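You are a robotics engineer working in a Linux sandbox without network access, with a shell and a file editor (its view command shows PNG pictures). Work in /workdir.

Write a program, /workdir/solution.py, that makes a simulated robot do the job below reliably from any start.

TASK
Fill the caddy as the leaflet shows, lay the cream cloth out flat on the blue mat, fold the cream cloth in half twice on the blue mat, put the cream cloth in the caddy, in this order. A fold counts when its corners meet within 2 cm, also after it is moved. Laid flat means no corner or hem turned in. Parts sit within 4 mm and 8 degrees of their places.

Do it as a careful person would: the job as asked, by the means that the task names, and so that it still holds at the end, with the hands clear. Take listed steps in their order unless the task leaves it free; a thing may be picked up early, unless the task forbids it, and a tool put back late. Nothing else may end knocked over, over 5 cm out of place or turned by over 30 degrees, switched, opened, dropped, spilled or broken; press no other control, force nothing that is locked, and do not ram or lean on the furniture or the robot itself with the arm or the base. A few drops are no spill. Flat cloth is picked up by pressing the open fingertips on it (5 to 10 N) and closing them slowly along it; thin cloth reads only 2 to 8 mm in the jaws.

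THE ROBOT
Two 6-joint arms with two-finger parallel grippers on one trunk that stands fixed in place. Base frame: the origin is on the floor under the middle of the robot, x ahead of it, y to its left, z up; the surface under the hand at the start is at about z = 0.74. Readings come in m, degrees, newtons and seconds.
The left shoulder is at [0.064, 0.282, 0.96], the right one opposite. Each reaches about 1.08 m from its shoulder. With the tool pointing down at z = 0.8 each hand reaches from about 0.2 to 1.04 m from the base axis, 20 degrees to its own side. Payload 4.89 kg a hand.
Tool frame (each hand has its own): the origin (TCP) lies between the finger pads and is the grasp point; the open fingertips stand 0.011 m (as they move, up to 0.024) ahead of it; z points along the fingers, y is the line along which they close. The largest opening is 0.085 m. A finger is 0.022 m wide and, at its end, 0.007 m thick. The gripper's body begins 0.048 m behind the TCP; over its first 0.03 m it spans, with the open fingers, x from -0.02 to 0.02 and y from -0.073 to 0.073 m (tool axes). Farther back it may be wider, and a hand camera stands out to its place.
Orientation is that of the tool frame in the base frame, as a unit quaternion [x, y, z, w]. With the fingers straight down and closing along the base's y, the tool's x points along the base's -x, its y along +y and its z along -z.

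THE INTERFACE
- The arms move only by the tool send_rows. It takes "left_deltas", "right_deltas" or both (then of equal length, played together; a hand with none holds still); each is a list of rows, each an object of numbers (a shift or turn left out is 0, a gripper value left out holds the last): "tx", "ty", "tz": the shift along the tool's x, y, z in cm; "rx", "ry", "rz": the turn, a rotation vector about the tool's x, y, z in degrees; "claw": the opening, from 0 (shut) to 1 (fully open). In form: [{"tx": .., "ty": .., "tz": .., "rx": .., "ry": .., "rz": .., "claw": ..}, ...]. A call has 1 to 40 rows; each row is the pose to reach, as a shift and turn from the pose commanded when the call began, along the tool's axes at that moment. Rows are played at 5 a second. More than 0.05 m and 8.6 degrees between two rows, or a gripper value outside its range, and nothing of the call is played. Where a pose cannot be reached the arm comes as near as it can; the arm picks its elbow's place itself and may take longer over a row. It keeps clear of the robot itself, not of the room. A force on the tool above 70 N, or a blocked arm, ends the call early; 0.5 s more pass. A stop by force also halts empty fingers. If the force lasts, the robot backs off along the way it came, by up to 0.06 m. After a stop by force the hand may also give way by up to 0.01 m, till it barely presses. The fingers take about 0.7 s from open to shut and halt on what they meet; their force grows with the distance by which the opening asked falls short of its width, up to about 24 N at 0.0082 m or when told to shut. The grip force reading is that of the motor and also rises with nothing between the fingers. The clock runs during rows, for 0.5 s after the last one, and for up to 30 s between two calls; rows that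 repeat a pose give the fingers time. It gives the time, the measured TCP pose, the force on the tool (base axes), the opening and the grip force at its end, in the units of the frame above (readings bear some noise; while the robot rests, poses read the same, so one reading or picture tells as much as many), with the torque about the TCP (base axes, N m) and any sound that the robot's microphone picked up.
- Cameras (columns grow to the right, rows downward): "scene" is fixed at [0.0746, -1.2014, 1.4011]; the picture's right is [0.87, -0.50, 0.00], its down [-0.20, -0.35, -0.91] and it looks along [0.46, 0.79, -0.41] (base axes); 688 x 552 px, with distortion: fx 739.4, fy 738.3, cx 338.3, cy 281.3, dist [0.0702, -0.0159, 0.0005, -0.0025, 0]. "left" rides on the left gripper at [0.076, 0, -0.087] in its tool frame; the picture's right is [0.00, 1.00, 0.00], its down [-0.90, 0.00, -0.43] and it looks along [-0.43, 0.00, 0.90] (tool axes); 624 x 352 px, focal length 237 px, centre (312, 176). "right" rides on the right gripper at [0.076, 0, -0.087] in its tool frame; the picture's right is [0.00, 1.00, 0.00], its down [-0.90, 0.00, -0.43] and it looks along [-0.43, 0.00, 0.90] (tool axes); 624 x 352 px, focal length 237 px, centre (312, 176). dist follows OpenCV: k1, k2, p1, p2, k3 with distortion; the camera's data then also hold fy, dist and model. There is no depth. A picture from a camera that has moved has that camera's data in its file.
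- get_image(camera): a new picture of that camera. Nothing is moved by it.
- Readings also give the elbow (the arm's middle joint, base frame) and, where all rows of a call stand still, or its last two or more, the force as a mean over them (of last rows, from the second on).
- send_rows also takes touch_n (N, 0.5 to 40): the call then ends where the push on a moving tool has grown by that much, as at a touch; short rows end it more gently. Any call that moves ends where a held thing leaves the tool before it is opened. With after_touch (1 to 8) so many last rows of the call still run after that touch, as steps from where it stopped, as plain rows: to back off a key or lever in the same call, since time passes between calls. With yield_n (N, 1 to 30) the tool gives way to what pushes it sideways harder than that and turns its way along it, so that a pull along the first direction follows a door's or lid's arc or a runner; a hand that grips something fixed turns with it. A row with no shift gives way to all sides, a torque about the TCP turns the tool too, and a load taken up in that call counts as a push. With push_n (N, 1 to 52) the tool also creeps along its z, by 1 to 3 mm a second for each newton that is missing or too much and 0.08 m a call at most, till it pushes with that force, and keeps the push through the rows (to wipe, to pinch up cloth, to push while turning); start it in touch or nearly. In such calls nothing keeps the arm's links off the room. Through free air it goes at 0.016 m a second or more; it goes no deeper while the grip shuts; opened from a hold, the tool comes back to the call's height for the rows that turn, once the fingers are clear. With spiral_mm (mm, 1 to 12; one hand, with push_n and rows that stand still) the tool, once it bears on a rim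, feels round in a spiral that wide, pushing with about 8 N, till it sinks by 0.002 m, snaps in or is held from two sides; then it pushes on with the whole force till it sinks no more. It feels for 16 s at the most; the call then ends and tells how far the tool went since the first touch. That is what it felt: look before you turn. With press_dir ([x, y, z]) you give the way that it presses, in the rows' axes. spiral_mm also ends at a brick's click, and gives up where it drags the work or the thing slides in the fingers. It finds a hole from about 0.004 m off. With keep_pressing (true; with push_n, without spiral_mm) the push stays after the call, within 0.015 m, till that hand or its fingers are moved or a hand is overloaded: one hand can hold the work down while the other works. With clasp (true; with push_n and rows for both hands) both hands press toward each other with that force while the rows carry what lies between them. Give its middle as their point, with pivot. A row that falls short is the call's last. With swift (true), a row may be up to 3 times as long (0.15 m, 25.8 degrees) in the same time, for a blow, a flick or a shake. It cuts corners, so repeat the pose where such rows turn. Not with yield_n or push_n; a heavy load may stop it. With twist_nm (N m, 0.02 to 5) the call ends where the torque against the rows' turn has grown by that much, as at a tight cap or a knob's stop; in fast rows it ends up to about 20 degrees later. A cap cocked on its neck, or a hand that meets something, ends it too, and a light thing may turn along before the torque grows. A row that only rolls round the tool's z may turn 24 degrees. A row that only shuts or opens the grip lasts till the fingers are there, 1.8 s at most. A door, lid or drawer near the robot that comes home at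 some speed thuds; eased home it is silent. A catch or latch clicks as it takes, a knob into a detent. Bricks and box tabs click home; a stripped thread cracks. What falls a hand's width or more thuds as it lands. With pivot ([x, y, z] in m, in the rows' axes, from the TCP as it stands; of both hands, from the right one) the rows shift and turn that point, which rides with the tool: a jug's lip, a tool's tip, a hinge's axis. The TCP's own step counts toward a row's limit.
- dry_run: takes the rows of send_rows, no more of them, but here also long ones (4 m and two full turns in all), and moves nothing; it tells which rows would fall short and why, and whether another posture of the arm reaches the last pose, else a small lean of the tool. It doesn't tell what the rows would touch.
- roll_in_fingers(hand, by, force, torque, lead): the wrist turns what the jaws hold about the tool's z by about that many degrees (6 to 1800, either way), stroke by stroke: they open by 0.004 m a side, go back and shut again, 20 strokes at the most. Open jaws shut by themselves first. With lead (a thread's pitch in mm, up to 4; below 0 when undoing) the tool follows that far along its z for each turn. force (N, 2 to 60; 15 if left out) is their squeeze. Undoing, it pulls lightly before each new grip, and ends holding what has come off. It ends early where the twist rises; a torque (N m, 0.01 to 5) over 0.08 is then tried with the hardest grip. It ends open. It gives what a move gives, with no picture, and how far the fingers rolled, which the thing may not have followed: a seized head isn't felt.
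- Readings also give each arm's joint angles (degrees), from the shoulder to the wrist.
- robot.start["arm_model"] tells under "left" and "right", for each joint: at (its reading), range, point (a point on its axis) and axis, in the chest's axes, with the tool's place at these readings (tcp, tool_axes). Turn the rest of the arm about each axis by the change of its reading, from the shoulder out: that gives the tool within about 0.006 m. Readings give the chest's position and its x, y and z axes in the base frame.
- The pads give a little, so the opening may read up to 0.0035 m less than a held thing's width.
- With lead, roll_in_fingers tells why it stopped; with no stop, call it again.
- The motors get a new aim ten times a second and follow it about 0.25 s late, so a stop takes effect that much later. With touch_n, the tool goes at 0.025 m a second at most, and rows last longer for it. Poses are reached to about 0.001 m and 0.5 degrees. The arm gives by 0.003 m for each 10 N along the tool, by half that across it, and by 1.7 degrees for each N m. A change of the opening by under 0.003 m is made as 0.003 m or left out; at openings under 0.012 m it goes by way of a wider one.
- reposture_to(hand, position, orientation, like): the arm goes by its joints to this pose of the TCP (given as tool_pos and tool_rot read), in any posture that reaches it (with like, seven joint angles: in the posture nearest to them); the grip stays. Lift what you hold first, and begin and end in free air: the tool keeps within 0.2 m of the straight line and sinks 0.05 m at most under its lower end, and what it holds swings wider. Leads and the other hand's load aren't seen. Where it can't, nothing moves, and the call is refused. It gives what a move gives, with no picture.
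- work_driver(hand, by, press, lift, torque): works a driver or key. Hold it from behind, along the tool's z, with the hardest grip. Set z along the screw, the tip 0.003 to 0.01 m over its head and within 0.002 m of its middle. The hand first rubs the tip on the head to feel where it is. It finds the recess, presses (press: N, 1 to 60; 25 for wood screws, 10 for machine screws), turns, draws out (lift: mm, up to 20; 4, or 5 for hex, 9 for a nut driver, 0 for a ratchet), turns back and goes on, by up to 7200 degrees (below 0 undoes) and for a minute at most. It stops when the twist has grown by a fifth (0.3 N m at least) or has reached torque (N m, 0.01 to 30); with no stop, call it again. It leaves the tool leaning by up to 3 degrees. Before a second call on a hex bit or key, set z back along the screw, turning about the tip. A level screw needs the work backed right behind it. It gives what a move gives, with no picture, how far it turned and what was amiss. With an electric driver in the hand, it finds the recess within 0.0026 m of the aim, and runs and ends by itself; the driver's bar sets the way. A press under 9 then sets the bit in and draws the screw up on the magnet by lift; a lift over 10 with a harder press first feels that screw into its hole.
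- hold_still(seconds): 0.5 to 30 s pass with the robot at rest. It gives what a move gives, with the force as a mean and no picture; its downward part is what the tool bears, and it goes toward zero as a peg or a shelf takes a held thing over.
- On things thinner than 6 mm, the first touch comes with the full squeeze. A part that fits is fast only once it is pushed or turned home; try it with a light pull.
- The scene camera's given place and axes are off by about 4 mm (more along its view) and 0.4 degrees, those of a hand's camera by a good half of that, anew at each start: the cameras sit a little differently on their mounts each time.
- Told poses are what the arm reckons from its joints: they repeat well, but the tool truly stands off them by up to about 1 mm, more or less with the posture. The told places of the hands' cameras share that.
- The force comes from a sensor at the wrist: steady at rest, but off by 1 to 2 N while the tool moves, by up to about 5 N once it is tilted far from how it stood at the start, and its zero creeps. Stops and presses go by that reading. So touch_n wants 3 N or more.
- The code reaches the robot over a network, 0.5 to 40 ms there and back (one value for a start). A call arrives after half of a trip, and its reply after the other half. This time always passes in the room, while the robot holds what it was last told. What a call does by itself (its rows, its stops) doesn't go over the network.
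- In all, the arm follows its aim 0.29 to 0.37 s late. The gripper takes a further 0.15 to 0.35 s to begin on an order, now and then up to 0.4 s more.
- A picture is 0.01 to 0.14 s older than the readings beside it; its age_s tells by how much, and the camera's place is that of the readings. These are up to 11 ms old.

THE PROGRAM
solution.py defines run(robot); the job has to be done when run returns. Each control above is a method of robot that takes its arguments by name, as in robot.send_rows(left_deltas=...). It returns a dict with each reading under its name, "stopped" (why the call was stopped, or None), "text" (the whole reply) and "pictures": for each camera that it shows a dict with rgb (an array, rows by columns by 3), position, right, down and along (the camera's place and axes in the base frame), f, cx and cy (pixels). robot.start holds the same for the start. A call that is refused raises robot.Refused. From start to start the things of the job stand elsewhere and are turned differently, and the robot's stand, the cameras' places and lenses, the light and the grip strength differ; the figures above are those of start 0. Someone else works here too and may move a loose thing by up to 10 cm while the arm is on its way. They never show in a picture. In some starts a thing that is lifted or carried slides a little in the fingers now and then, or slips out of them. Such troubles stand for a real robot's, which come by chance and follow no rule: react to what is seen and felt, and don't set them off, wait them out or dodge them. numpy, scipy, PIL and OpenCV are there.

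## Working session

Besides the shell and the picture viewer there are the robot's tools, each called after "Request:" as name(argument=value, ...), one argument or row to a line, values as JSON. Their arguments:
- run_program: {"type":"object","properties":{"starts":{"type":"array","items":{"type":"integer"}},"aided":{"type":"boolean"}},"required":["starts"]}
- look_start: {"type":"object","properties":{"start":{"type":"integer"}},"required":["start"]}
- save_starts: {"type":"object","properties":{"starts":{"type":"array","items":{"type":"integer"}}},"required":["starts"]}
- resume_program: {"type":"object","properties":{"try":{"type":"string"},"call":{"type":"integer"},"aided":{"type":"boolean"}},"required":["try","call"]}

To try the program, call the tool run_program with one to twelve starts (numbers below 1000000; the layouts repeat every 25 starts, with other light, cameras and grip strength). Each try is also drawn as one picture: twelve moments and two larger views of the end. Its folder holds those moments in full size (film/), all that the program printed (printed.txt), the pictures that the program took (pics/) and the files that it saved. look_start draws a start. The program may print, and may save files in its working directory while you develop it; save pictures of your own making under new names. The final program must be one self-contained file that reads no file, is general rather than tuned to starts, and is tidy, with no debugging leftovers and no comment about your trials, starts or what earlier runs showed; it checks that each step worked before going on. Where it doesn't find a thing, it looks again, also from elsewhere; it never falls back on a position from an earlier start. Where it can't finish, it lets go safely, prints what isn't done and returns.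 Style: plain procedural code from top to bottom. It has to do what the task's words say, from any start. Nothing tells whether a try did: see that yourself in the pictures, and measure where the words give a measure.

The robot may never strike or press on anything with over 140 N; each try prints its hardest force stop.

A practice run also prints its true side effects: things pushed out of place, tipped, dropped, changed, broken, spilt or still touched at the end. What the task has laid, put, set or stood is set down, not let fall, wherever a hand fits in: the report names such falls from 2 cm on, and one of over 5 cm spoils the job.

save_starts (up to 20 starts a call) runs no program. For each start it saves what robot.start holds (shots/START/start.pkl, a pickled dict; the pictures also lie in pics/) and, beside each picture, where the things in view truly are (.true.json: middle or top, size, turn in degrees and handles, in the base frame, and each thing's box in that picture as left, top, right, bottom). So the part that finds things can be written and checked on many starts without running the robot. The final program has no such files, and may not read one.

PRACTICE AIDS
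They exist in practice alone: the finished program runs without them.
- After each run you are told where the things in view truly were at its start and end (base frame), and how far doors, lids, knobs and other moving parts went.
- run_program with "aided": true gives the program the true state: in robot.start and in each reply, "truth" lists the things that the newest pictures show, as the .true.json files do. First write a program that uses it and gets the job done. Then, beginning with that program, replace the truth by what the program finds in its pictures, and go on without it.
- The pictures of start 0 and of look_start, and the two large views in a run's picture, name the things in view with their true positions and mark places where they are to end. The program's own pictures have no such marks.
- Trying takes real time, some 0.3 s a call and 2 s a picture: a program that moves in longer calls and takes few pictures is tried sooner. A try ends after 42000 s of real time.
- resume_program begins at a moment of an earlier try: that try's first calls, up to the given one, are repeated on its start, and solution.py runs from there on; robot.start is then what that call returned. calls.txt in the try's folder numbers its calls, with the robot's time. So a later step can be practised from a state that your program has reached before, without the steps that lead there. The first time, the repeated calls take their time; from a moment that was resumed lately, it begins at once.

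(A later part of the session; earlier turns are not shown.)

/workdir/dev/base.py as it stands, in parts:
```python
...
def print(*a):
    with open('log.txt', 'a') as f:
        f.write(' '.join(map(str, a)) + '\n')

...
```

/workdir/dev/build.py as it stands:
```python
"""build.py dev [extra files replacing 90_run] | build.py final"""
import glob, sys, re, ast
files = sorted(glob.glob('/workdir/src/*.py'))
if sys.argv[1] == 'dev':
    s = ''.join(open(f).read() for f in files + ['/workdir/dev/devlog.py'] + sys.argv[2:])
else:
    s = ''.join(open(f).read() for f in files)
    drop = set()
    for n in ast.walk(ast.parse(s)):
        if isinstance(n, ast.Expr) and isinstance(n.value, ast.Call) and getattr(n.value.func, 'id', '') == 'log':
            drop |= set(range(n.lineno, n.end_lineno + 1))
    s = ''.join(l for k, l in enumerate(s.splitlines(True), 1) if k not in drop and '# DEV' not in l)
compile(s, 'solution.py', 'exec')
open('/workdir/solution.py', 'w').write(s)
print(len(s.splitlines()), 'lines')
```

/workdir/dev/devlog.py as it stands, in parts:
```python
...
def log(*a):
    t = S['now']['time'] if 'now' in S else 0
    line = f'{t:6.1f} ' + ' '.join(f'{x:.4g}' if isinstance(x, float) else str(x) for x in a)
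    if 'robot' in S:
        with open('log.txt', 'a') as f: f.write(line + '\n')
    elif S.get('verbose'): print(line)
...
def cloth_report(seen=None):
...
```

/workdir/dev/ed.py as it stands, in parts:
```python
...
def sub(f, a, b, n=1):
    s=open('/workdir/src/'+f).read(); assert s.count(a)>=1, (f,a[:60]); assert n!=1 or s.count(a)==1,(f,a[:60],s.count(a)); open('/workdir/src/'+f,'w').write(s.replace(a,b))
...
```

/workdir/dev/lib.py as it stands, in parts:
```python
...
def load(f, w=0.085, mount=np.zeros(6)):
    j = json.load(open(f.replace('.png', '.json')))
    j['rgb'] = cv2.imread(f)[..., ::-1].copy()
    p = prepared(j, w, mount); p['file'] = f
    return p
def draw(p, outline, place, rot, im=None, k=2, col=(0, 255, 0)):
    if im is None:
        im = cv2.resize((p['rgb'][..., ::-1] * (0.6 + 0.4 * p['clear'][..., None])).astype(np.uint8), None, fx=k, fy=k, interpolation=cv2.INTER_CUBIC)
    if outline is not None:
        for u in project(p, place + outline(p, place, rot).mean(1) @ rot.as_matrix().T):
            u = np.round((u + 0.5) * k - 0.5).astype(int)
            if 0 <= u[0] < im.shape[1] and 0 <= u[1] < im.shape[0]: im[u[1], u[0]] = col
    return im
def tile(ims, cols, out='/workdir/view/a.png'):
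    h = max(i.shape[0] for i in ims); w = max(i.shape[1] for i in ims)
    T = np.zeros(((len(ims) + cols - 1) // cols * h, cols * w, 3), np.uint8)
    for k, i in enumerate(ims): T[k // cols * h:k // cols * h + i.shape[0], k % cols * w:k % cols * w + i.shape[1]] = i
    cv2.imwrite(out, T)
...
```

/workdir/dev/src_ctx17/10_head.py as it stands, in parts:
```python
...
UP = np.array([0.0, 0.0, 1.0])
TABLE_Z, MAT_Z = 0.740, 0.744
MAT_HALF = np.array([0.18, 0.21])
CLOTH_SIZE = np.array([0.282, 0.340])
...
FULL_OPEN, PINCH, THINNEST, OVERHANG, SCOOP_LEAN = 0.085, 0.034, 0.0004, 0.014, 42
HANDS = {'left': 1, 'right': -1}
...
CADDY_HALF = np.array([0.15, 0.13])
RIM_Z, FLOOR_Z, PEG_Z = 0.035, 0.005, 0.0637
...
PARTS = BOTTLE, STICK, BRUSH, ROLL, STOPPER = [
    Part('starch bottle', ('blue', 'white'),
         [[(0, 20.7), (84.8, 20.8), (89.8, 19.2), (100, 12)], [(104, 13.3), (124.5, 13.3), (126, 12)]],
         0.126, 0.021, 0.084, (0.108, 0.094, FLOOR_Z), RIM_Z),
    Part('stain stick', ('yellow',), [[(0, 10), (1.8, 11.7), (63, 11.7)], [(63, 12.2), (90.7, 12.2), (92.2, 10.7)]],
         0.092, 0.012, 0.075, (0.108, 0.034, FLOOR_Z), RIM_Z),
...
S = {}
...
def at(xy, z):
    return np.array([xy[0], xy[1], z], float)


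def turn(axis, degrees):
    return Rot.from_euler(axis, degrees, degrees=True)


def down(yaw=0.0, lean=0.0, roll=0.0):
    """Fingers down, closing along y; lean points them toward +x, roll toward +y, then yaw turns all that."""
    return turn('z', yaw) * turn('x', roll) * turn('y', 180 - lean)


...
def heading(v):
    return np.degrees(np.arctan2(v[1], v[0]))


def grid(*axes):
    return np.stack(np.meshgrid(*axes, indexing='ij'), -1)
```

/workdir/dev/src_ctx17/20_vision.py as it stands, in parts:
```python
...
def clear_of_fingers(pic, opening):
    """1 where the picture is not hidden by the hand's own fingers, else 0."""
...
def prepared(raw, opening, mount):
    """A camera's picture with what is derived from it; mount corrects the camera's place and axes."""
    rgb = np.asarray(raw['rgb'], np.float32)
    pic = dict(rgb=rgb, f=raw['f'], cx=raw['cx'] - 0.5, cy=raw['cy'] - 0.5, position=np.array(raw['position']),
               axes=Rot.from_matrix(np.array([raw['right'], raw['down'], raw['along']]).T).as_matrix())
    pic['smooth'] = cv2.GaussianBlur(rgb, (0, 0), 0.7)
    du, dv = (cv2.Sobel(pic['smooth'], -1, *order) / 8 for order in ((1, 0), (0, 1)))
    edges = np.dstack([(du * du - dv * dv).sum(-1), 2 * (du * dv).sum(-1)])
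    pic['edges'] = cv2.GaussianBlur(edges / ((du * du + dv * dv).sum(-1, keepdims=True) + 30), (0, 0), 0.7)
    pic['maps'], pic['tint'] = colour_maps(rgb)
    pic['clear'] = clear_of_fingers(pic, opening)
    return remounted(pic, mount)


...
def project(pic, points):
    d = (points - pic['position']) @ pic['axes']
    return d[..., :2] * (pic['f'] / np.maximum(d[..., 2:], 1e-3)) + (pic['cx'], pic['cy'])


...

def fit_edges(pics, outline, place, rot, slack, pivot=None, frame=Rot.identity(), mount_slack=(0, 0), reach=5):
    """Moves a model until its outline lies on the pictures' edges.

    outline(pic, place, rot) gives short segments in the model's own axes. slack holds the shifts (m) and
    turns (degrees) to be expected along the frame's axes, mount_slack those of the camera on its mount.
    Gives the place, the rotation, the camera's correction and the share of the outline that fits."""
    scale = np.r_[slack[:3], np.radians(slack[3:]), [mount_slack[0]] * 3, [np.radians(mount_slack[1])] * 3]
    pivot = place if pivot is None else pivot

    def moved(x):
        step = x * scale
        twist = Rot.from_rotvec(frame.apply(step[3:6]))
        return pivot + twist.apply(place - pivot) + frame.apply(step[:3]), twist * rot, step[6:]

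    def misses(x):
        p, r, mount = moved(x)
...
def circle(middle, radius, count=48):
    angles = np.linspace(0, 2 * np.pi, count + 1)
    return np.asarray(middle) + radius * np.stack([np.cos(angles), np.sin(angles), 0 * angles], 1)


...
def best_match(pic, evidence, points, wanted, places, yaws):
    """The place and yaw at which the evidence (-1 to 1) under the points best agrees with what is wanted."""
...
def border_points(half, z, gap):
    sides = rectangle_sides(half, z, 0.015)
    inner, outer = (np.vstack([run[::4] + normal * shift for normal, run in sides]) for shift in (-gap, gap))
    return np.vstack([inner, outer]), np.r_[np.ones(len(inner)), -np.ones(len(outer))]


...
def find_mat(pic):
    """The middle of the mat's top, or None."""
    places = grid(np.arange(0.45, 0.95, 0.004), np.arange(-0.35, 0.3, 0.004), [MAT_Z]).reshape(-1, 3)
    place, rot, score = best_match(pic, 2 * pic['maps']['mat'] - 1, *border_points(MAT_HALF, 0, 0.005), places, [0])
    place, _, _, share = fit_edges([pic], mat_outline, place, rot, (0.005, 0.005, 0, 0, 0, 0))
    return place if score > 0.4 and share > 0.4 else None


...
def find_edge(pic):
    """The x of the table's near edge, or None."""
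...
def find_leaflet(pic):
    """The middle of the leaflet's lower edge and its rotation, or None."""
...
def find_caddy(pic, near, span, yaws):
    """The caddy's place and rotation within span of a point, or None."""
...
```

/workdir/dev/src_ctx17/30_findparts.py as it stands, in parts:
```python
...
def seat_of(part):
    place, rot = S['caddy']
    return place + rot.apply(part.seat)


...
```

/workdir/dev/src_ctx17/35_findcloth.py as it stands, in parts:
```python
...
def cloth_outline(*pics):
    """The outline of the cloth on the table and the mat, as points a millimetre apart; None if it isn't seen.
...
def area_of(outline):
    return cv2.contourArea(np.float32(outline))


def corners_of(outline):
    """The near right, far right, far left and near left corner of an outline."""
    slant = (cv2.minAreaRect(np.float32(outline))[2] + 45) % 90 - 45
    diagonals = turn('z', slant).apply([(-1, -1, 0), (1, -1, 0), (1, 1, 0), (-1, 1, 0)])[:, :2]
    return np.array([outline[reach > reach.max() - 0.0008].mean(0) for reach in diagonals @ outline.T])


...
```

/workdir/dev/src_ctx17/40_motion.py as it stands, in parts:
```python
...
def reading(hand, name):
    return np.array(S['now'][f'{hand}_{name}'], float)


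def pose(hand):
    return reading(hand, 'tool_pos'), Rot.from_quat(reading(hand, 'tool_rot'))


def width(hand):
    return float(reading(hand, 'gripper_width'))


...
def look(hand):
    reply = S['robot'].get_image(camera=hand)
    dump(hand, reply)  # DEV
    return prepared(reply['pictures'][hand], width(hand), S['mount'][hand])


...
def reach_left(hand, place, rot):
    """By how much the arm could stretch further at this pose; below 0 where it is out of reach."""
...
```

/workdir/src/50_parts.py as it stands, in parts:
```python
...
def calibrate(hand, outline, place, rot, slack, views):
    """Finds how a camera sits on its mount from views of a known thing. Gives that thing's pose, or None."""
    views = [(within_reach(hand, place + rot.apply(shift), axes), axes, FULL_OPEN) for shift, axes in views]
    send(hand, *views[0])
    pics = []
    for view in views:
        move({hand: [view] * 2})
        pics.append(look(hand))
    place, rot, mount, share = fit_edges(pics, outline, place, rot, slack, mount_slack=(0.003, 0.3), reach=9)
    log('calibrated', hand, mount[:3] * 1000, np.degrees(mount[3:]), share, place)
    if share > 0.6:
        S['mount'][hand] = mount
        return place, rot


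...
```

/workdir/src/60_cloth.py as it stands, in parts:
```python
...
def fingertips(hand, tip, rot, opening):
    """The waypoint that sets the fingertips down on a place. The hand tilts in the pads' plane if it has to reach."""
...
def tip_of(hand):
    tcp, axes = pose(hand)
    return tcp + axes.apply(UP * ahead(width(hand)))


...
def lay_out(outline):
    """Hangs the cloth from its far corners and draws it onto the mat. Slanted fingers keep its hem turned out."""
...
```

View /workdir/view/a.png

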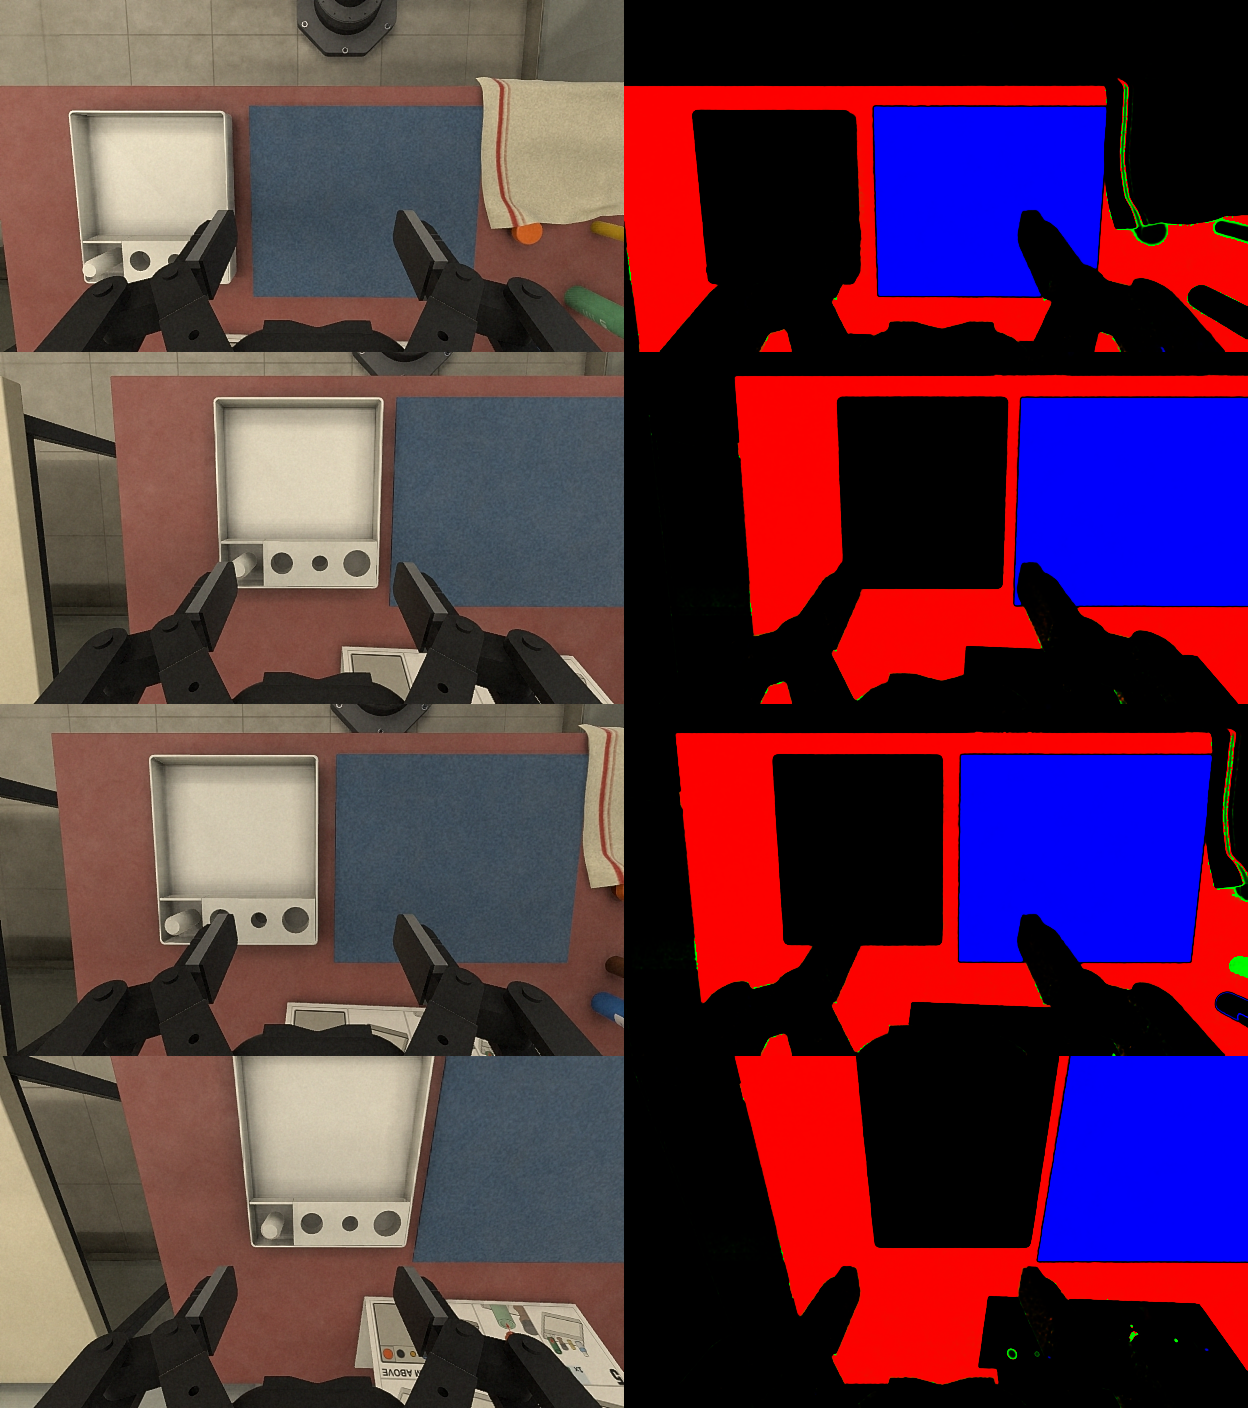

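```bash
cd /workdir && cat > dev/t81.py <<'EOF'
exec(open('/workdir/dev/lib.py').read())
import sys
from multiprocessing import Pool
def fc(pic, near, span, yaws, ms):
    points, wanted = border_points(CADDY_HALF, RIM_Z, 0.006)
    evidence = 1 - 2 * (pic['maps']['table'] + pic['maps']['mat'])
    place, rot = at(near, TABLE_Z), turn('z', np.mean(yaws))
    for step, reach, turns in ((0.006, span, yaws), (0.002, 0.008, None)):
        steps = np.arange(-reach, reach + 1e-6, step)
        turns = heading(rot.apply((1, 0, 0))) + np.arange(-3, 4) if turns is None else turns
        place, rot, score = best_match(pic, evidence, points, wanted, place + grid(steps, steps, [0]).reshape(-1, 3), turns)
    out=[]
    for slack, m in ms:
        p, r, mo, share = fit_edges([pic], caddy_outline, place, rot, slack, mount_slack=m, reach=7)
        out.append((share, p, heading(r.apply((1,0,0))), mo))
    return score, out
MS=[((0.005,0.005,0,0,0,2),(0,0)), ((0.005,0.005,0,0,0,2),(0.003,0.3))]
def one(d):
    S.update(filled=0)
    fs=sorted(glob.glob(d+'/pics/*_right.png'))[1:3]
    p=load(fs[0])
    places = grid(np.arange(0.45, 0.95, 0.004), np.arange(-0.35, 0.3, 0.004), [MAT_Z]).reshape(-1, 3)
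    place, rot, score = best_match(p, 2 * p['maps']['mat'] - 1, *border_points(MAT_HALF, 0, 0.005), places, [0])
    pl, _, _, share = fit_edges([p], mat_outline, place, rot, (0.005, 0.005, 0, 0, 0, 0))
    pl2, _, _, share2 = fit_edges([p], mat_outline, place, rot, (0.005, 0.005, 0, 0, 0, 0), mount_slack=(0.003,0.3))
    sc,out=fc(load(fs[1]), pl[:2]+(0,-0.35),0.17,np.arange(-30,31,3), MS)
    return d[5:], score, share, share2, sc, out
if __name__=='__main__':
    ds=sorted(glob.glob('runs/111_*')+glob.glob('runs/10[456]_*')+glob.glob('runs/110_*'))
    with Pool(8) as P:
        for d,score,share,share2,sc,out in P.map(one,ds):
            print(f'{d:14s} mat {score:.2f} {share:.2f} {share2:.2f} | caddy {sc:.2f} {out[0][0]:.2f} {out[1][0]:.2f}', np.round(out[0][1][:2],3), np.round(out[1][1][:2],3), np.round(out[1][3][:3]*1000,1))
EOF
nproc; python3 dev/t81.py
```

```text
2
104_start300   mat 0.47 0.51 0.80 | caddy 0.94 0.66 0.89 [ 0.662 -0.476] [ 0.663 -0.474] [-0.3  0.5 -4.3]
104_start301   mat 0.63 0.65 0.71 | caddy 0.92 0.78 0.84 [ 0.661 -0.372] [ 0.661 -0.371] [-0.2 -0.5  0.7]
104_start302   mat 0.70 0.65 0.84 | caddy 0.93 0.84 0.86 [ 0.708 -0.426] [ 0.709 -0.425] [-0.1 -0.2 -0.4]
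104_start303   mat 0.49 0.54 0.88 | caddy 0.93 0.54 0.77 [ 0.708 -0.425] [ 0.709 -0.424] [ 0.  -0.1 -5.2]
104_start304   mat 0.56 0.53 0.76 | caddy 0.92 0.83 0.83 [ 0.657 -0.424] [ 0.658 -0.424] [-0.4 -0.7 -1.6]
104_start305   mat 0.47 0.41 0.67 | caddy 0.93 0.60 0.84 [ 0.607 -0.475] [ 0.608 -0.474] [ 0.1 -0.  -4. ]
104_start306   mat 0.77 0.78 0.86 | caddy 0.87 0.68 0.86 [ 0.758 -0.427] [ 0.758 -0.427] [-0.1 -1.   3.5]
104_start307   mat 0.59 0.55 0.80 | caddy 0.94 0.72 0.89 [ 0.663 -0.475] [ 0.664 -0.474] [ 0.   0.1 -3.3]
104_start308   mat 0.65 0.64 0.81 | caddy 0.90 0.87 0.87 [ 0.611 -0.529] [ 0.611 -0.528] [-0.4 -0.1  1.2]
104_start309   mat 0.52 0.62 0.65 | caddy 0.92 0.79 0.83 [ 0.71  -0.525] [ 0.71  -0.525] [-0.2 -0.5  0.6]
104_start310   mat 0.63 0.60 0.65 | caddy 0.92 0.87 0.89 [ 0.659 -0.474] [ 0.659 -0.474] [ 0.2 -0.5  0.4]
104_start311   mat 0.54 0.47 0.79 | caddy 0.93 0.77 0.91 [ 0.61  -0.528] [ 0.61  -0.527] [ 0.   0.1 -3.1]
105_start312   mat 0.74 0.50 0.87 | caddy 0.91 0.86 0.85 [ 0.663 -0.424] [ 0.664 -0.424] [ 0.2 -0.  -0.4]
105_start313   mat 0.65 0.69 0.72 | caddy 0.92 0.79 0.83 [ 0.612 -0.477] [ 0.612 -0.476] [-0.4 -0.2  1.1]
105_start314   mat 0.71 0.81 0.82 | caddy 0.92 0.87 0.91 [ 0.66  -0.422] [ 0.66  -0.423] [ 0.5 -0.7  1.7]
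105_start315   mat 0.55 0.56 0.76 | caddy 0.93 0.83 0.78 [ 0.659 -0.476] [ 0.66  -0.476] [-0.3 -0.1 -0.9]
105_start316   mat 0.77 0.64 0.80 | caddy 0.88 0.67 0.89 [ 0.611 -0.523] [ 0.61  -0.523] [-0.2 -0.5  3.7]
105_start317   mat 0.62 0.66 0.78 | caddy 0.94 0.90 0.90 [ 0.659 -0.327] [ 0.659 -0.327] [-0.1 -0.1 -0.1]
105_start318   mat 0.58 0.43 0.88 | caddy 0.83 0.77 0.90 [ 0.764 -0.475] [ 0.763 -0.475] [ 0.  -0.9  5. ]
105_start319   mat 0.67 0.54 0.80 | caddy 0.93 0.89 0.88 [ 0.663 -0.373] [ 0.663 -0.373] [ 0.4 -0.1 -1.8]
105_start320   mat 0.62 0.70 0.80 | caddy 0.91 0.75 0.84 [ 0.712 -0.323] [ 0.712 -0.322] [ 0.1 -0.7  2.1]
105_start321   mat 0.66 0.78 0.72 | caddy 0.90 0.75 0.81 [ 0.612 -0.472] [ 0.612 -0.472] [ 0.1 -0.4  2.1]
105_start322   mat 0.62 0.56 0.76 | caddy 0.91 0.89 0.90 [ 0.605 -0.523] [ 0.607 -0.523] [-0.1 -0.2 -0.6]
105_start323   mat 0.51 0.50 0.72 | caddy 0.93 0.86 0.85 [ 0.661 -0.523] [ 0.661 -0.523] [ 0.1 -0.1 -1.2]
106_start324   mat 0.57 0.50 0.70 | caddy 0.93 0.70 0.71 [ 0.61  -0.423] [ 0.612 -0.422] [ 0.1 -0.5 -1.7]
106_start327   mat 0.69 0.51 0.86 | caddy 0.91 0.85 0.80 [ 0.713 -0.424] [ 0.713 -0.424] [-0.  -0.2 -0.5]
106_start328   mat 0.84 0.84 0.87 | caddy 0.88 0.72 0.89 [ 0.708 -0.427] [ 0.708 -0.426] [-0.1 -0.9  3.2]
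106_start331   mat 0.67 0.78 0.80 | caddy 0.91 0.85 0.86 [ 0.76  -0.426] [ 0.761 -0.425] [-0.1 -0.5  0.2]
106_start337   mat 0.69 0.54 0.87 | caddy 0.93 0.82 0.90 [ 0.661 -0.427] [ 0.661 -0.427] [-0.2  0.  -2.3]
106_start341   mat 0.73 0.78 0.81 | caddy 0.89 0.74 0.89 [ 0.608 -0.526] [ 0.608 -0.526] [-0.  -0.4  2.7]
106_start349   mat 0.68 0.67 0.78 | caddy 0.93 0.88 0.88 [ 0.612 -0.426] [ 0.612 -0.426] [ 0.1 -0.4 -0.4]
106_start352   mat 0.48 0.47 0.78 | caddy 0.94 0.57 0.87 [ 0.71  -0.426] [ 0.712 -0.425] [ 0.   0.7 -6.1]
106_start353   mat 0.82 0.80 0.85 | caddy 0.89 0.69 0.83 [ 0.711 -0.424] [ 0.711 -0.424] [-0.2 -0.1  2.6]
106_start362   mat 0.84 0.84 0.92 | caddy 0.92 0.79 0.87 [ 0.659 -0.427] [ 0.659 -0.426] [-0.2 -0.8  1.7]
110_start402   mat 0.49 0.49 0.85 | caddy 0.94 0.61 0.81 [ 0.709 -0.427] [ 0.71  -0.425] [-0.1  0.1 -4.7]
110_start403   mat 0.76 0.79 0.79 | caddy 0.91 0.88 0.84 [ 0.709 -0.424] [ 0.709 -0.423] [-0.2 -0.5  1.1]
110_start406   mat 0.54 0.53 0.82 | caddy 0.93 0.75 0.89 [ 0.759 -0.425] [ 0.759 -0.425] [-0.2 -0.4 -2.6]
110_start410   mat 0.59 0.65 0.71 | caddy 0.91 0.80 0.80 [ 0.66  -0.477] [ 0.661 -0.476] [-0.3 -0.4  0.7]
110_start411   mat 0.57 0.51 0.79 | caddy 0.94 0.74 0.91 [ 0.609 -0.528] [ 0.609 -0.527] [-0.2  0.3 -3.2]
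110_start415   mat 0.46 0.47 0.81 | caddy 0.94 0.63 0.87 [ 0.66  -0.475] [ 0.661 -0.474] [ 0.   0.1 -4.2]
110_start418   mat 0.56 0.49 0.88 | caddy 0.76 0.60 0.91 [ 0.763 -0.477] [ 0.761 -0.478] [ 0.1 -0.7  7.1]
110_start420   mat 0.49 0.51 0.84 | caddy 0.93 0.65 0.89 [ 0.706 -0.325] [ 0.708 -0.324] [-0.1 -0.2 -3.6]
111_start500   mat 0.52 0.42 0.72 | caddy 0.93 0.79 0.83 [ 0.662 -0.474] [ 0.662 -0.474] [ 0.  -0.1 -1.8]
111_start502   mat 0.55 0.52 0.84 | caddy 0.93 0.69 0.83 [ 0.708 -0.428] [ 0.708 -0.427] [ 0.2 -0.2 -2.4]
111_start503   mat 0.77 0.74 0.83 | caddy 0.88 0.69 0.83 [ 0.71  -0.421] [ 0.711 -0.422] [ 0.1 -0.5  2.5]
111_start506   mat 0.49 0.62 0.78 | caddy 0.92 0.48 0.90 [ 0.758 -0.422] [ 0.76  -0.423] [ 0.2  0.3 -6.9]
111_start508   mat 0.46 0.53 0.87 | caddy 0.94 0.52 0.83 [ 0.612 -0.523] [ 0.614 -0.523] [ 0.1  0.  -5.2]
111_start510   mat 0.65 0.76 0.71 | caddy 0.90 0.91 0.87 [ 0.658 -0.473] [ 0.659 -0.473] [ 0.1 -1.   1.5]
111_start512   mat 0.79 0.90 0.86 | caddy 0.92 0.88 0.89 [ 0.662 -0.426] [ 0.662 -0.426] [ 0.1 -0.3  1. ]
111_start515   mat 0.52 0.56 0.86 | caddy 0.94 0.77 0.92 [ 0.658 -0.477] [ 0.659 -0.476] [ 0.1 -0.  -2.8]
111_start517   mat 0.57 0.63 0.82 | caddy 0.92 0.87 0.86 [ 0.661 -0.325] [ 0.66  -0.325] [ 0.  -0.  -0.5]
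111_start518   mat 0.48 0.46 0.85 | caddy 0.93 0.83 0.89 [ 0.76  -0.476] [ 0.76  -0.476] [-0.2 -0.4 -2.4]
111_start520   mat 0.49 0.60 0.82 | caddy 0.93 0.63 0.93 [ 0.707 -0.324] [ 0.708 -0.323] [ 0.4 -0.1 -4.2]
111_start523   mat 0.64 0.74 0.75 | caddy 0.92 0.75 0.86 [ 0.66  -0.525] [ 0.659 -0.525] [ 0.1 -0.8  2.2]
```

```bash
cd /workdir && sed -n 150,188p runs/111_start502/calls.txt | tr '\n' ';'; echo; ls runs/111_start502/pics/*left.png | tail -42 | head -14 | xargs -n1 basename | tr '\n' ' '; cat dev/sheet.py; cat dev/c1.py; cat dev/devlog.py | head -70
```

```text
150 291.2 s send_rows;151 292.2 s send_rows;152 294.2 s send_rows;153 295.5 s send_rows;154 300.5 s send_rows;155 301.4 s send_rows;156 305.2 s send_rows;157 305.2 s get_image;158 305.3 s get_image;159 307.7 s send_rows;160 308.7 s send_rows;161 309.6 s send_rows;162 311.6 s send_rows;163 312.9 s send_rows;164 316.2 s send_rows;165 321.8 s send_rows;166 323.7 s send_rows;167 325.2 s send_rows;168 326.8 s send_rows;169 329.9 s send_rows;170 334.5 s send_rows;171 334.5 s get_image;172 338.6 s send_rows;173 338.6 s get_image;174 338.7 s get_image;175 341.0 s send_rows;176 344.1 s send_rows;177 348.7 s send_rows;178 348.7 s get_image;179 352.8 s send_rows;180 352.8 s get_image;181 352.9 s get_image;182 355.2 s send_rows;183 358.2 s send_rows;184 362.9 s send_rows;185 362.9 s get_image;186 366.9 s send_rows;187 366.9 s get_image;188 367.0 s get_image;
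035_left.png 038_left.png 040_left.png 043_left.png 050_left.png 072_left.png 079_left.png 099_left.png 105_left.png 126_left.png 132_left.png 151_left.png 157_left.png 176_left.png import cv2, numpy as np, sys
def sheet(files, cols, out, scale=1.0):
    ims=[cv2.imread(f) for f in files]
    ims=[cv2.resize(i,None,fx=scale,fy=scale,interpolation=cv2.INTER_AREA if scale<1 else cv2.INTER_CUBIC) for i in ims]
    h=max(i.shape[0] for i in ims); w=max(i.shape[1] for i in ims)
    rows=(len(ims)+cols-1)//cols
    S=np.zeros((rows*h,cols*w,3),np.uint8)
    for k,i in enumerate(ims):
        cv2.putText(i,'/'.join(files[k].split('/')[-3:]).replace('pics/',''),(3,14),0,0.45,(0,255,255),1)
        S[k//cols*h:k//cols*h+i.shape[0],k%cols*w:k%cols*w+i.shape[1]]=i
    cv2.imwrite(out,S)
if __name__=='__main__':
    sheet(sys.argv[4:],int(sys.argv[2]),sys.argv[1],float(sys.argv[3]))

def run(robot):
    quick_start(robot)
    S.update(filled=0, done=0)
    S['leaflet'] = at(S['mat'][:2] + (0.23, -0.05), TABLE_Z), Rot.identity()
    S['cloth'] = np.array([[0, 0], [1, 0], [1, 1], [0, 1.]]); S['filled'] = 5
    S['steps'] = 1
    try:
        fold_and_stow()
    except Trouble as trouble:
        log('GAVE UP', trouble)
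_locate_caddy = locate_caddy
def locate_caddy():
    _locate_caddy(); S['parts'] = {}


import os, time
np.set_printoptions(precision=4, suppress=True, linewidth=200)
_NAMES = {'starch bottle': 'blue starch bottle', 'stain stick': 'yellow stain stick', 'clothes brush': 'round clothes brush', 'lint roll': 'green lint roll', 'stopper': 'orange stopper'}
def log(*a):
    t = S['now']['time'] if 'now' in S else 0
    line = f'{t:6.1f} ' + ' '.join(f'{x:.4g}' if isinstance(x, float) else str(x) for x in a)
    if 'robot' in S:
        with open('log.txt', 'a') as f: f.write(line + '\n')
    elif S.get('verbose'): print(line)
def truth_of(part, place, rot):
    name = _NAMES[part.name] if part else 'caddy'
    T = [t for t in S.get('truth') or [] if t['name'] == name and 'centre' in t]
    if not T: return ''
    c = middle_of(part, place, rot) if part else place + UP * 0.032
    return f"| err {np.round((c - T[0]['centre']) * 1000, 1)} tilt {T[0]['tilt']}"
def true_cloth():
    T = [t for t in S.get('truth') or S['now'].get('truth') or [] if t['name'] == 'cream cloth']
    return T[0] if T else None
def variant():
    return int(os.getcwd().split('start')[-1]) // 25
def dump(hand, reply):
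    import pickle, inspect
    S['truth'] = reply.get('truth')
    S['n'] = S.get('n', 0) + 1
    d = {k: v for k, v in S.items() if k not in ('robot', 'now', 'held')}
    d['now'] = {k: v for k, v in S['now'].items() if k not in ('pictures', 'arm_model')}
    if 'held' in S: d['held'] = (S['held'][0], S['held'][1].name, *S['held'][2:])
    who = [f.function for f in inspect.stack()[2:5] if f.function != 'look_from'][0]
    pickle.dump((hand, dict(reply['pictures'][hand]), d), open(f"d{S['n']:03d}_{who}.pkl", 'wb'))
def restore(robot, f):
    import pickle, glob
    d = pickle.load(open(sorted(glob.glob('/workdir/runs/' + f))[-1], 'rb'))[2]
    S.clear(); S.update(d); S.update(robot=robot, now=robot.start)
    if 'held' in S: S['held'] = (S['held'][0], {p.name: p for p in PARTS}[S['held'][1]], *S['held'][2:])
def cloth_truth():
    T = [t for t in (S['now'].get('truth') or []) if t['name'] == 'cream cloth']
    T = T or [t for t in (S.get('truth') or []) if t['name'] == 'cream cloth']
    return T[0] if T else None
def cloth_report(seen=None):
    t = cloth_truth()
    if t is None: return ''
    C = np.array(t['own_corners'])[[1, 2, 3, 0]]
    s = f"true {np.round((C - S['mat']) * 1000).astype(int).tolist()} open {t['lies_open']} top {t['top_z']}"
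    D = np.linalg.norm(C[:, None] - C[None], axis=-1) * 1000
    if D.max() < 120:
        return f"at {np.round((C.mean(0) - S['mat']) * 1000).astype(int).tolist()} {np.round((C - C.mean(0)) * 1000).astype(int).tolist()} top {t['top_z']} SPREAD {D.max():.0f}"
    elif D[1, 2] < 100: s += f" B-T near {np.round((C[3] - C[0]) * 1000)} far {np.round((C[2] - C[1])[:2] * 1000)}"
    elif D[0, 1] < 150: s += f" PAIRS {np.round((C[0] - C[1])[:2] * 1000)} {np.round((C[3] - C[2])[:2] * 1000)}"
    else: s += f" sides {D[0,1]:.0f} {D[1,2]:.0f} {D[2,3]:.0f} {D[3,0]:.0f}"
    if seen is not None: s += f" seen-true {np.round((seen - C[:, :2]) * 1000).astype(int).tolist()}"
    return s
def quick_start(robot):
    """skips the parts: mat, caddy from the truth, cameras calibrated on the mat"""
    S.clear()
    S.update(robot=robot, now=robot.start, mount={hand: np.zeros(6) for hand in HANDS}, parts={}, filled=0)
    S['mat'] = np.array([t for t in robot.start['truth'] if t['name'] == 'blue mat'][0]['top'])
    S['caddy'] = at(S['mat'][:2] + (-0.015, -0.37), TABLE_Z), Rot.identity()
    for hand, side in HANDS.items():
        calibrate(hand, mat_outline, S['mat'], Rot.identity(), (0.0003, 0.0003, 0, 0, 0, 0),
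              [((0, 0.05 * side, 0.24), down(0, -20)), ((0, 0.02 * side, 0.19), down(-90 * side, -10)), ((0, 0.02 * side, 0.19), down(-45 * side, 5))])
    locate_edge()
def spread_true():
    C = np.array(cloth_truth()['own_corners'])
    return np.linalg.norm(C[:, None] - C[None], axis=-1).max()
def from_truth(robot, mat):
    """state for resuming an unaided try"""
    S.clear()
    S.update(robot=robot, now=robot.start, mount={hand: np.zeros(6) for hand in HANDS}, parts={}, filled=5, done=3)
```

```bash
cd /workdir && python3 - <<'EOF'
exec(open('/workdir/dev/ed.py').read())
sub('20_vision.py', "    pic['clear'] = clear_of_fingers(pic, opening)\n", "    pic['clear'] = clear_of_fingers(pic, opening)\n    pic['slack'] = (0, 0) if mount.any() else (0.003, 0.3)\n")
sub('20_vision.py', "frame=Rot.identity(), mount_slack=(0, 0), reach=5):", "frame=Rot.identity(), reach=5):")
sub('20_vision.py', """along the frame's axes, mount_slack those of the camera on its mount.
""", """along the frame's axes; a camera not yet set true gets slack of its own.
""")
sub('20_vision.py', "    scale = np.r_[slack[:3], np.radians(slack[3:]), [mount_slack[0]] * 3, [np.radians(mount_slack[1])] * 3]\n",
 "    mount_shift, mount_turn = pics[0]['slack']\n    scale = np.r_[slack[:3], np.radians(slack[3:]), [mount_shift] * 3, [np.radians(mount_turn)] * 3]\n")
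sub('50_parts.py', "slack, mount_slack=(0.003, 0.3), reach=9)", "slack, reach=9)")
sub('20_vision.py', "*border_points(MAT_HALF, 0, 0.005), places, [0])\n    place, _, _, share = fit_edges([pic], mat_outline, place, rot, (0.005, 0.005, 0, 0, 0, 0))",
 "*border_points(MAT_HALF, 0, 0.008), places, [0])\n    place, _, _, share = fit_edges([pic], mat_outline, place, rot, (0.005, 0.005, 0, 0, 0, 0), reach=7)")
EOF
ls runs/111_start502/pics/*.png | xargs -n1 basename | awk -F_ '$1>160 && $1<215' | tr '\n' ' '
cat > dev/t82.py <<'EOF'
exec(open('/workdir/dev/lib.py').read())
d=sys.argv[1]; S['mat']=np.array([0.725,-0.055,0.744]); S['edge']=0.51
fs=sorted(f for f in glob.glob(d+'/pics/*.png') if int(sys.argv[2])<int(os.path.basename(f)[:3])<int(sys.argv[3]))
ims=[]
for a,b in zip(fs,fs[1:]):
    if 'left' in a and 'right' in b and int(os.path.basename(b)[:3])==int(os.path.basename(a)[:3])+1:
        ps=[load(a),load(b)]; o=cloth_outline(*ps); c=corners_of(o)
        print(os.path.basename(a), np.round(c,3).tolist(), round(area_of(o)/CLOTH_SIZE.prod(),2))
        for p in ps[:1]:
            im=draw(p,None,None,None,k=1)
            for u in project(p,np.c_[c,[0.741]*4]): cv2.circle(im,tuple(np.int32(u)),4,(0,255,0),1)
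            ims.append(im)
tile(ims[:6],2)
EOF
python3 dev/t82.py runs/111_start502 160 302; cp view/a.png view/b.png; echo; python3 dev/t82.py runs/111_start503 160 330
```

```text
163_right.png 169_right.png 174_right.png 176_left.png 179_left.png 180_right.png 190_left.png 191_right.png 205_left.png 207_left.png 208_right.png 213_left.png 179_left.png [[0.562, 0.164], [0.692, 0.156], [0.714, 0.39], [0.549, 0.394]] 0.39
190_left.png [[0.58, 0.166], [0.844, 0.166], [0.842, 0.501], [0.566, 0.496]] 0.94
207_left.png [[0.615, 0.195], [0.876, 0.216], [0.832, 0.511], [0.605, 0.53]] 0.81
215_left.png [[0.616, 0.195], [0.874, 0.216], [0.832, 0.511], [0.604, 0.53]] 0.81
223_left.png [[0.616, 0.195], [0.874, 0.216], [0.832, 0.51], [0.604, 0.53]] 0.81
230_left.png [[0.616, 0.195], [0.875, 0.216], [0.832, 0.51], [0.605, 0.53]] 0.81
238_left.png [[0.618, 0.195], [0.875, 0.215], [0.832, 0.511], [0.604, 0.53]] 0.81
246_left.png [[0.617, 0.195], [0.875, 0.215], [0.832, 0.51], [0.604, 0.531]] 0.81
253_left.png [[0.616, 0.195], [0.875, 0.216], [0.832, 0.511], [0.604, 0.531]] 0.81
261_left.png [[0.617, 0.195], [0.874, 0.215], [0.832, 0.511], [0.604, 0.531]] 0.81
269_left.png [[0.618, 0.195], [0.874, 0.215], [0.832, 0.51], [0.604, 0.53]] 0.81
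276_left.png [[0.616, 0.195], [0.875, 0.216], [0.832, 0.51], [0.605, 0.531]] 0.81
284_left.png [[0.617, 0.195], [0.874, 0.214], [0.832, 0.511], [0.604, 0.531]] 0.81
291_left.png [[0.619, 0.195], [0.874, 0.215], [0.832, 0.51], [0.604, 0.53]] 0.81

190_left.png [[0.555, 0.165], [0.688, 0.156], [0.712, 0.387], [0.551, 0.391]] 0.38
201_left.png [[0.624, 0.156], [0.84, 0.169], [0.836, 0.5], [0.566, 0.461]] 0.85
218_left.png [[0.651, 0.203], [0.875, 0.232], [0.816, 0.503], [0.624, 0.532]] 0.68
229_left.png [[0.651, 0.204], [0.874, 0.232], [0.85, 0.491], [0.614, 0.529]] 0.7
245_left.png [[0.643, 0.204], [0.87, 0.208], [0.863, 0.515], [0.609, 0.525]] 0.79
261_left.png [[0.669, -0.239], [0.885, -0.201], [0.869, 0.1], [0.611, 0.079]] 0.78
273_left.png [[0.552, -0.24], [0.828, -0.243], [0.836, 0.074], [0.566, 0.092]] 0.93
284_left.png [[0.578, -0.227], [0.848, -0.215], [0.838, 0.114], [0.564, 0.095]] 0.92
300_left.png [[0.614, -0.219], [0.85, -0.217], [0.86, 0.107], [0.618, 0.112]] 0.8
310_left.png [[0.557, -0.221], [0.834, -0.22], [0.836, 0.105], [0.562, 0.115]] 0.95
321_left.png [[0.562, -0.219], [0.844, -0.222], [0.84, 0.112], [0.564, 0.114]] 0.96
```

View /workdir/view/b.png

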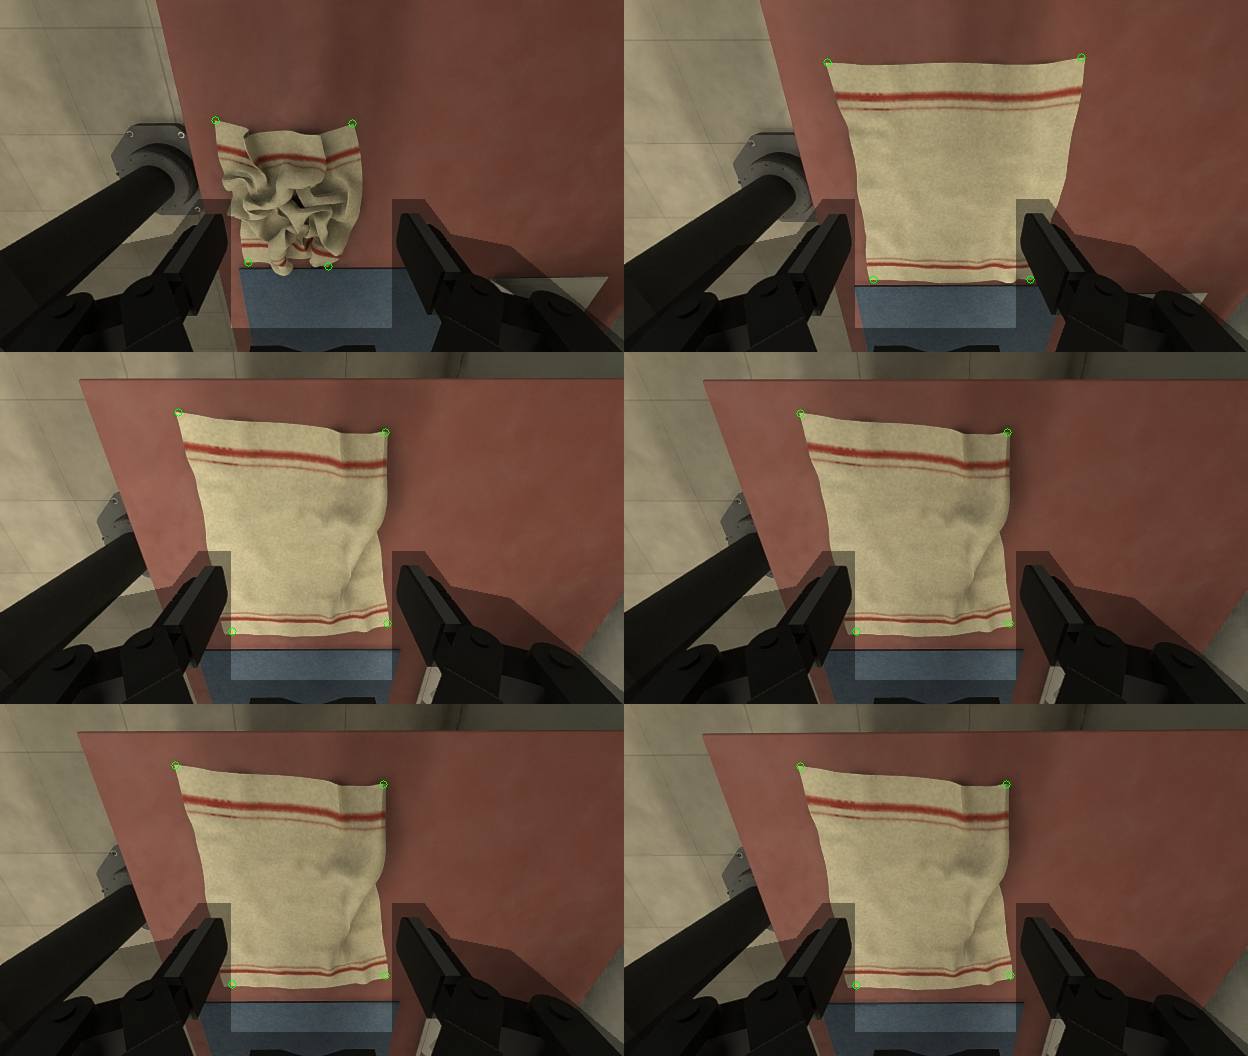

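```bash
cd /workdir
cat > dev/st.py <<'EOF'

def state_from_pics(robot, d):
    """rebuilds the survey's results from an unaided try's pictures"""
    import glob, json
    def load(f, mount):
        j = json.load(open(f.replace('.png', '.json'))); j['rgb'] = cv2.imread(f)[..., ::-1].copy()
        return prepared(j, 0.085, mount)
    S.clear()
    S.update(mount={hand: np.zeros(6) for hand in HANDS}, parts={}, filled=0, done=0)
    R, L = (sorted(glob.glob(f'/workdir/runs/{d}/pics/*_{h}.png'))[1:] for h in ('right', 'left'))
    first_left = L[0].split('/')[-1]
    R = [f for f in R if f.split('/')[-1] < first_left]
    z = np.zeros(6)
    S['mat'] = find_mat(load(R[0], z))
    S['caddy'] = find_caddy(load(R[1], z), S['mat'][:2] + (0, -0.35), 0.17, np.arange(-30, 31, 3))
    *S['caddy'], S['mount']['right'], _ = fit_edges([load(f, z) for f in R[-8:-3]], caddy_outline, *S['caddy'], (0.005, 0.005, 0, 0, 0, 2), reach=9)
    m = S['mount']['right']
    S['mat'] = find_mat(load(R[-3], m)); S['edge'] = find_edge(load(R[-2], m)); S['leaflet'] = find_leaflet(load(R[-1], m))
    S['mount']['left'] = fit_edges([load(f, z) for f in L[:3]], mat_outline, S['mat'], Rot.identity(), (0.0007, 0.0007, 0, 0, 0, 0), reach=9)[2]
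    S.update(robot=robot, now=robot.start if robot else {'time': 0}, filled=5)
    S['parts'] = {part.name: (seat_of(part), Rot.identity()) for part in PARTS}
EOF
cat > dev/c6.py <<'EOF'

_play = play
def play(paths, **o):
    try:
        return _play(paths, **o)
    finally:
        log('   play', max(map(len, paths.values())), list(o), [(h[0], width(h), float(reading(h, 'finger_force')), np.round(tip_of(h), 4), round(float(reading(h, 'contact_force')[2]), 1), round(float(np.degrees(np.arccos(-pose(h)[1].apply(UP)[2]))))) for h in HANDS], S['now']['stopped'])
def run(robot):
    state_from_pics(robot, '111_start502')
    outline = cloth_outline(*[look(h) for h in HANDS])
    S['cloth'] = outline
    log(corners_of(outline))
    try:
        lay_out(outline)
    except Trouble as t:
        log('TROUBLE', t, cloth_report())
        look('right'); look('left')
    log(cloth_report())
EOF
python3 dev/build.py dev dev/st.py dev/c6.py; python3 - <<'EOF'
exec(open('/workdir/dev/lib.py').read()); exec(open('/workdir/dev/st.py').read())
state_from_pics(None,'111_start502'); print({k:v for k,v in S.items() if k in('mat','edge','mount')}, S['caddy'][0])
for name,xy in dict(crumpled=(0.804,0.19),after=(0.836,0.24),l6=(0.78,0.205),l20=(0.717,0.24),l17=(0.648,0.253),l18=(0.755,0.094),l12=(0.662,0.188)).items():
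    p,r,_=fingertips('right',at(xy,0.741),down(90),PINCH)
    print(name, round(np.degrees(np.arccos(-r.apply(UP)[2]))), [round(reach_left('right',p+UP*z,r),4) for z in (0,0.06,0.15)])
EOF
```

```text
1735 lines
{'mount': {'left': array([ 0.0008,  0.0016,  0.0022,  0.0019, -0.0001,  0.0031]), 'right': array([ 0.0021,  0.0021, -0.0027,  0.0018,  0.001 ,  0.001 ])}, 'mat': array([ 0.7253, -0.055 ,  0.744 ]), 'edge': np.float64(0.5106217702229352)} [ 0.7096 -0.4251  0.74  ]
crumpled 20 [np.float64(0.0179), np.float64(0.0144), np.float64(0.0007)]
after 35 [np.float64(-0.0054), np.float64(-0.0059), np.float64(-0.0147)]
l6 15 [np.float64(0.0155), np.float64(0.0113), np.float64(-0.0033)]
l20 10 [np.float64(0.0264), np.float64(0.0216), np.float64(0.006)]
l17 0 [np.float64(0.0319), np.float64(0.0262), np.float64(0.0092)]
l18 0 [np.float64(0.0615), np.float64(0.0555), np.float64(0.0379)]
l12 0 [np.float64(0.0704), np.float64(0.0643), np.float64(0.0465)]
```

Request:
resume_program(
  try="111_start502",
  call=156,
  aided=true,
)

```text
start 502: the program ran to its end; ended at 334 s after 14 calls; force stops 0; side effects: none; picture: runs/112_start502/film.png
truly, at the start (base frame, m): blue starch bottle middle [0.777, 0.313, 0.803], turned -34.0 degrees; yellow stain stick middle [0.881, 0.375, 0.786], turned 103.0 degrees; round clothes brush middle [0.865, 0.235, 0.793], turned -140.0 degrees; green lint roll middle [1.036, 0.256, 0.79], turned 7.0 degrees; orange stopper middle [0.704, 0.453, 0.752], turned 163.0 degrees; cream cloth middle [0.638, 0.274, 0.752], its own corners [[0.55, 0.393, 0.743], [0.557, 0.166, 0.741], [0.689, 0.156, 0.741], [0.715, 0.388, 0.741]], 41% lying open; blue mat top [0.725, -0.055, 0.744], turned -90.0 degrees; caddy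 top [0.673, -0.425, 0.744], turned -90.0 degrees; caddy middle [0.71, -0.425, 0.772], turned -90.0 degrees
truly, at the end (base frame, m): blue starch bottle middle [0.818, -0.331, 0.808], turned 10.0 degrees; yellow stain stick middle [0.819, -0.391, 0.791], turned 148.0 degrees; round clothes brush middle [0.818, -0.452, 0.798], turned -95.0 degrees; green lint roll middle [0.821, -0.516, 0.795], turned 54.0 degrees; orange stopper middle [0.821, -0.516, 0.843], turned -152.0 degrees; cream cloth middle [0.757, -0.053, 0.747], its own corners [[0.616, 0.121, 0.747], [0.624, -0.218, 0.745], [0.864, -0.222, 0.746], [0.86, 0.111, 0.745]], 89% lying open; blue mat top [0.725, -0.055, 0.744], turned -90.0 degrees; caddy top [0.673, -0.425, 0.744], turned -90.0 degrees; caddy middle [0.71, -0.425, 0.772], turned -90.0 degrees; leaflet middle [1.06, -0.077, 0.873], turned -89.0 degrees
```

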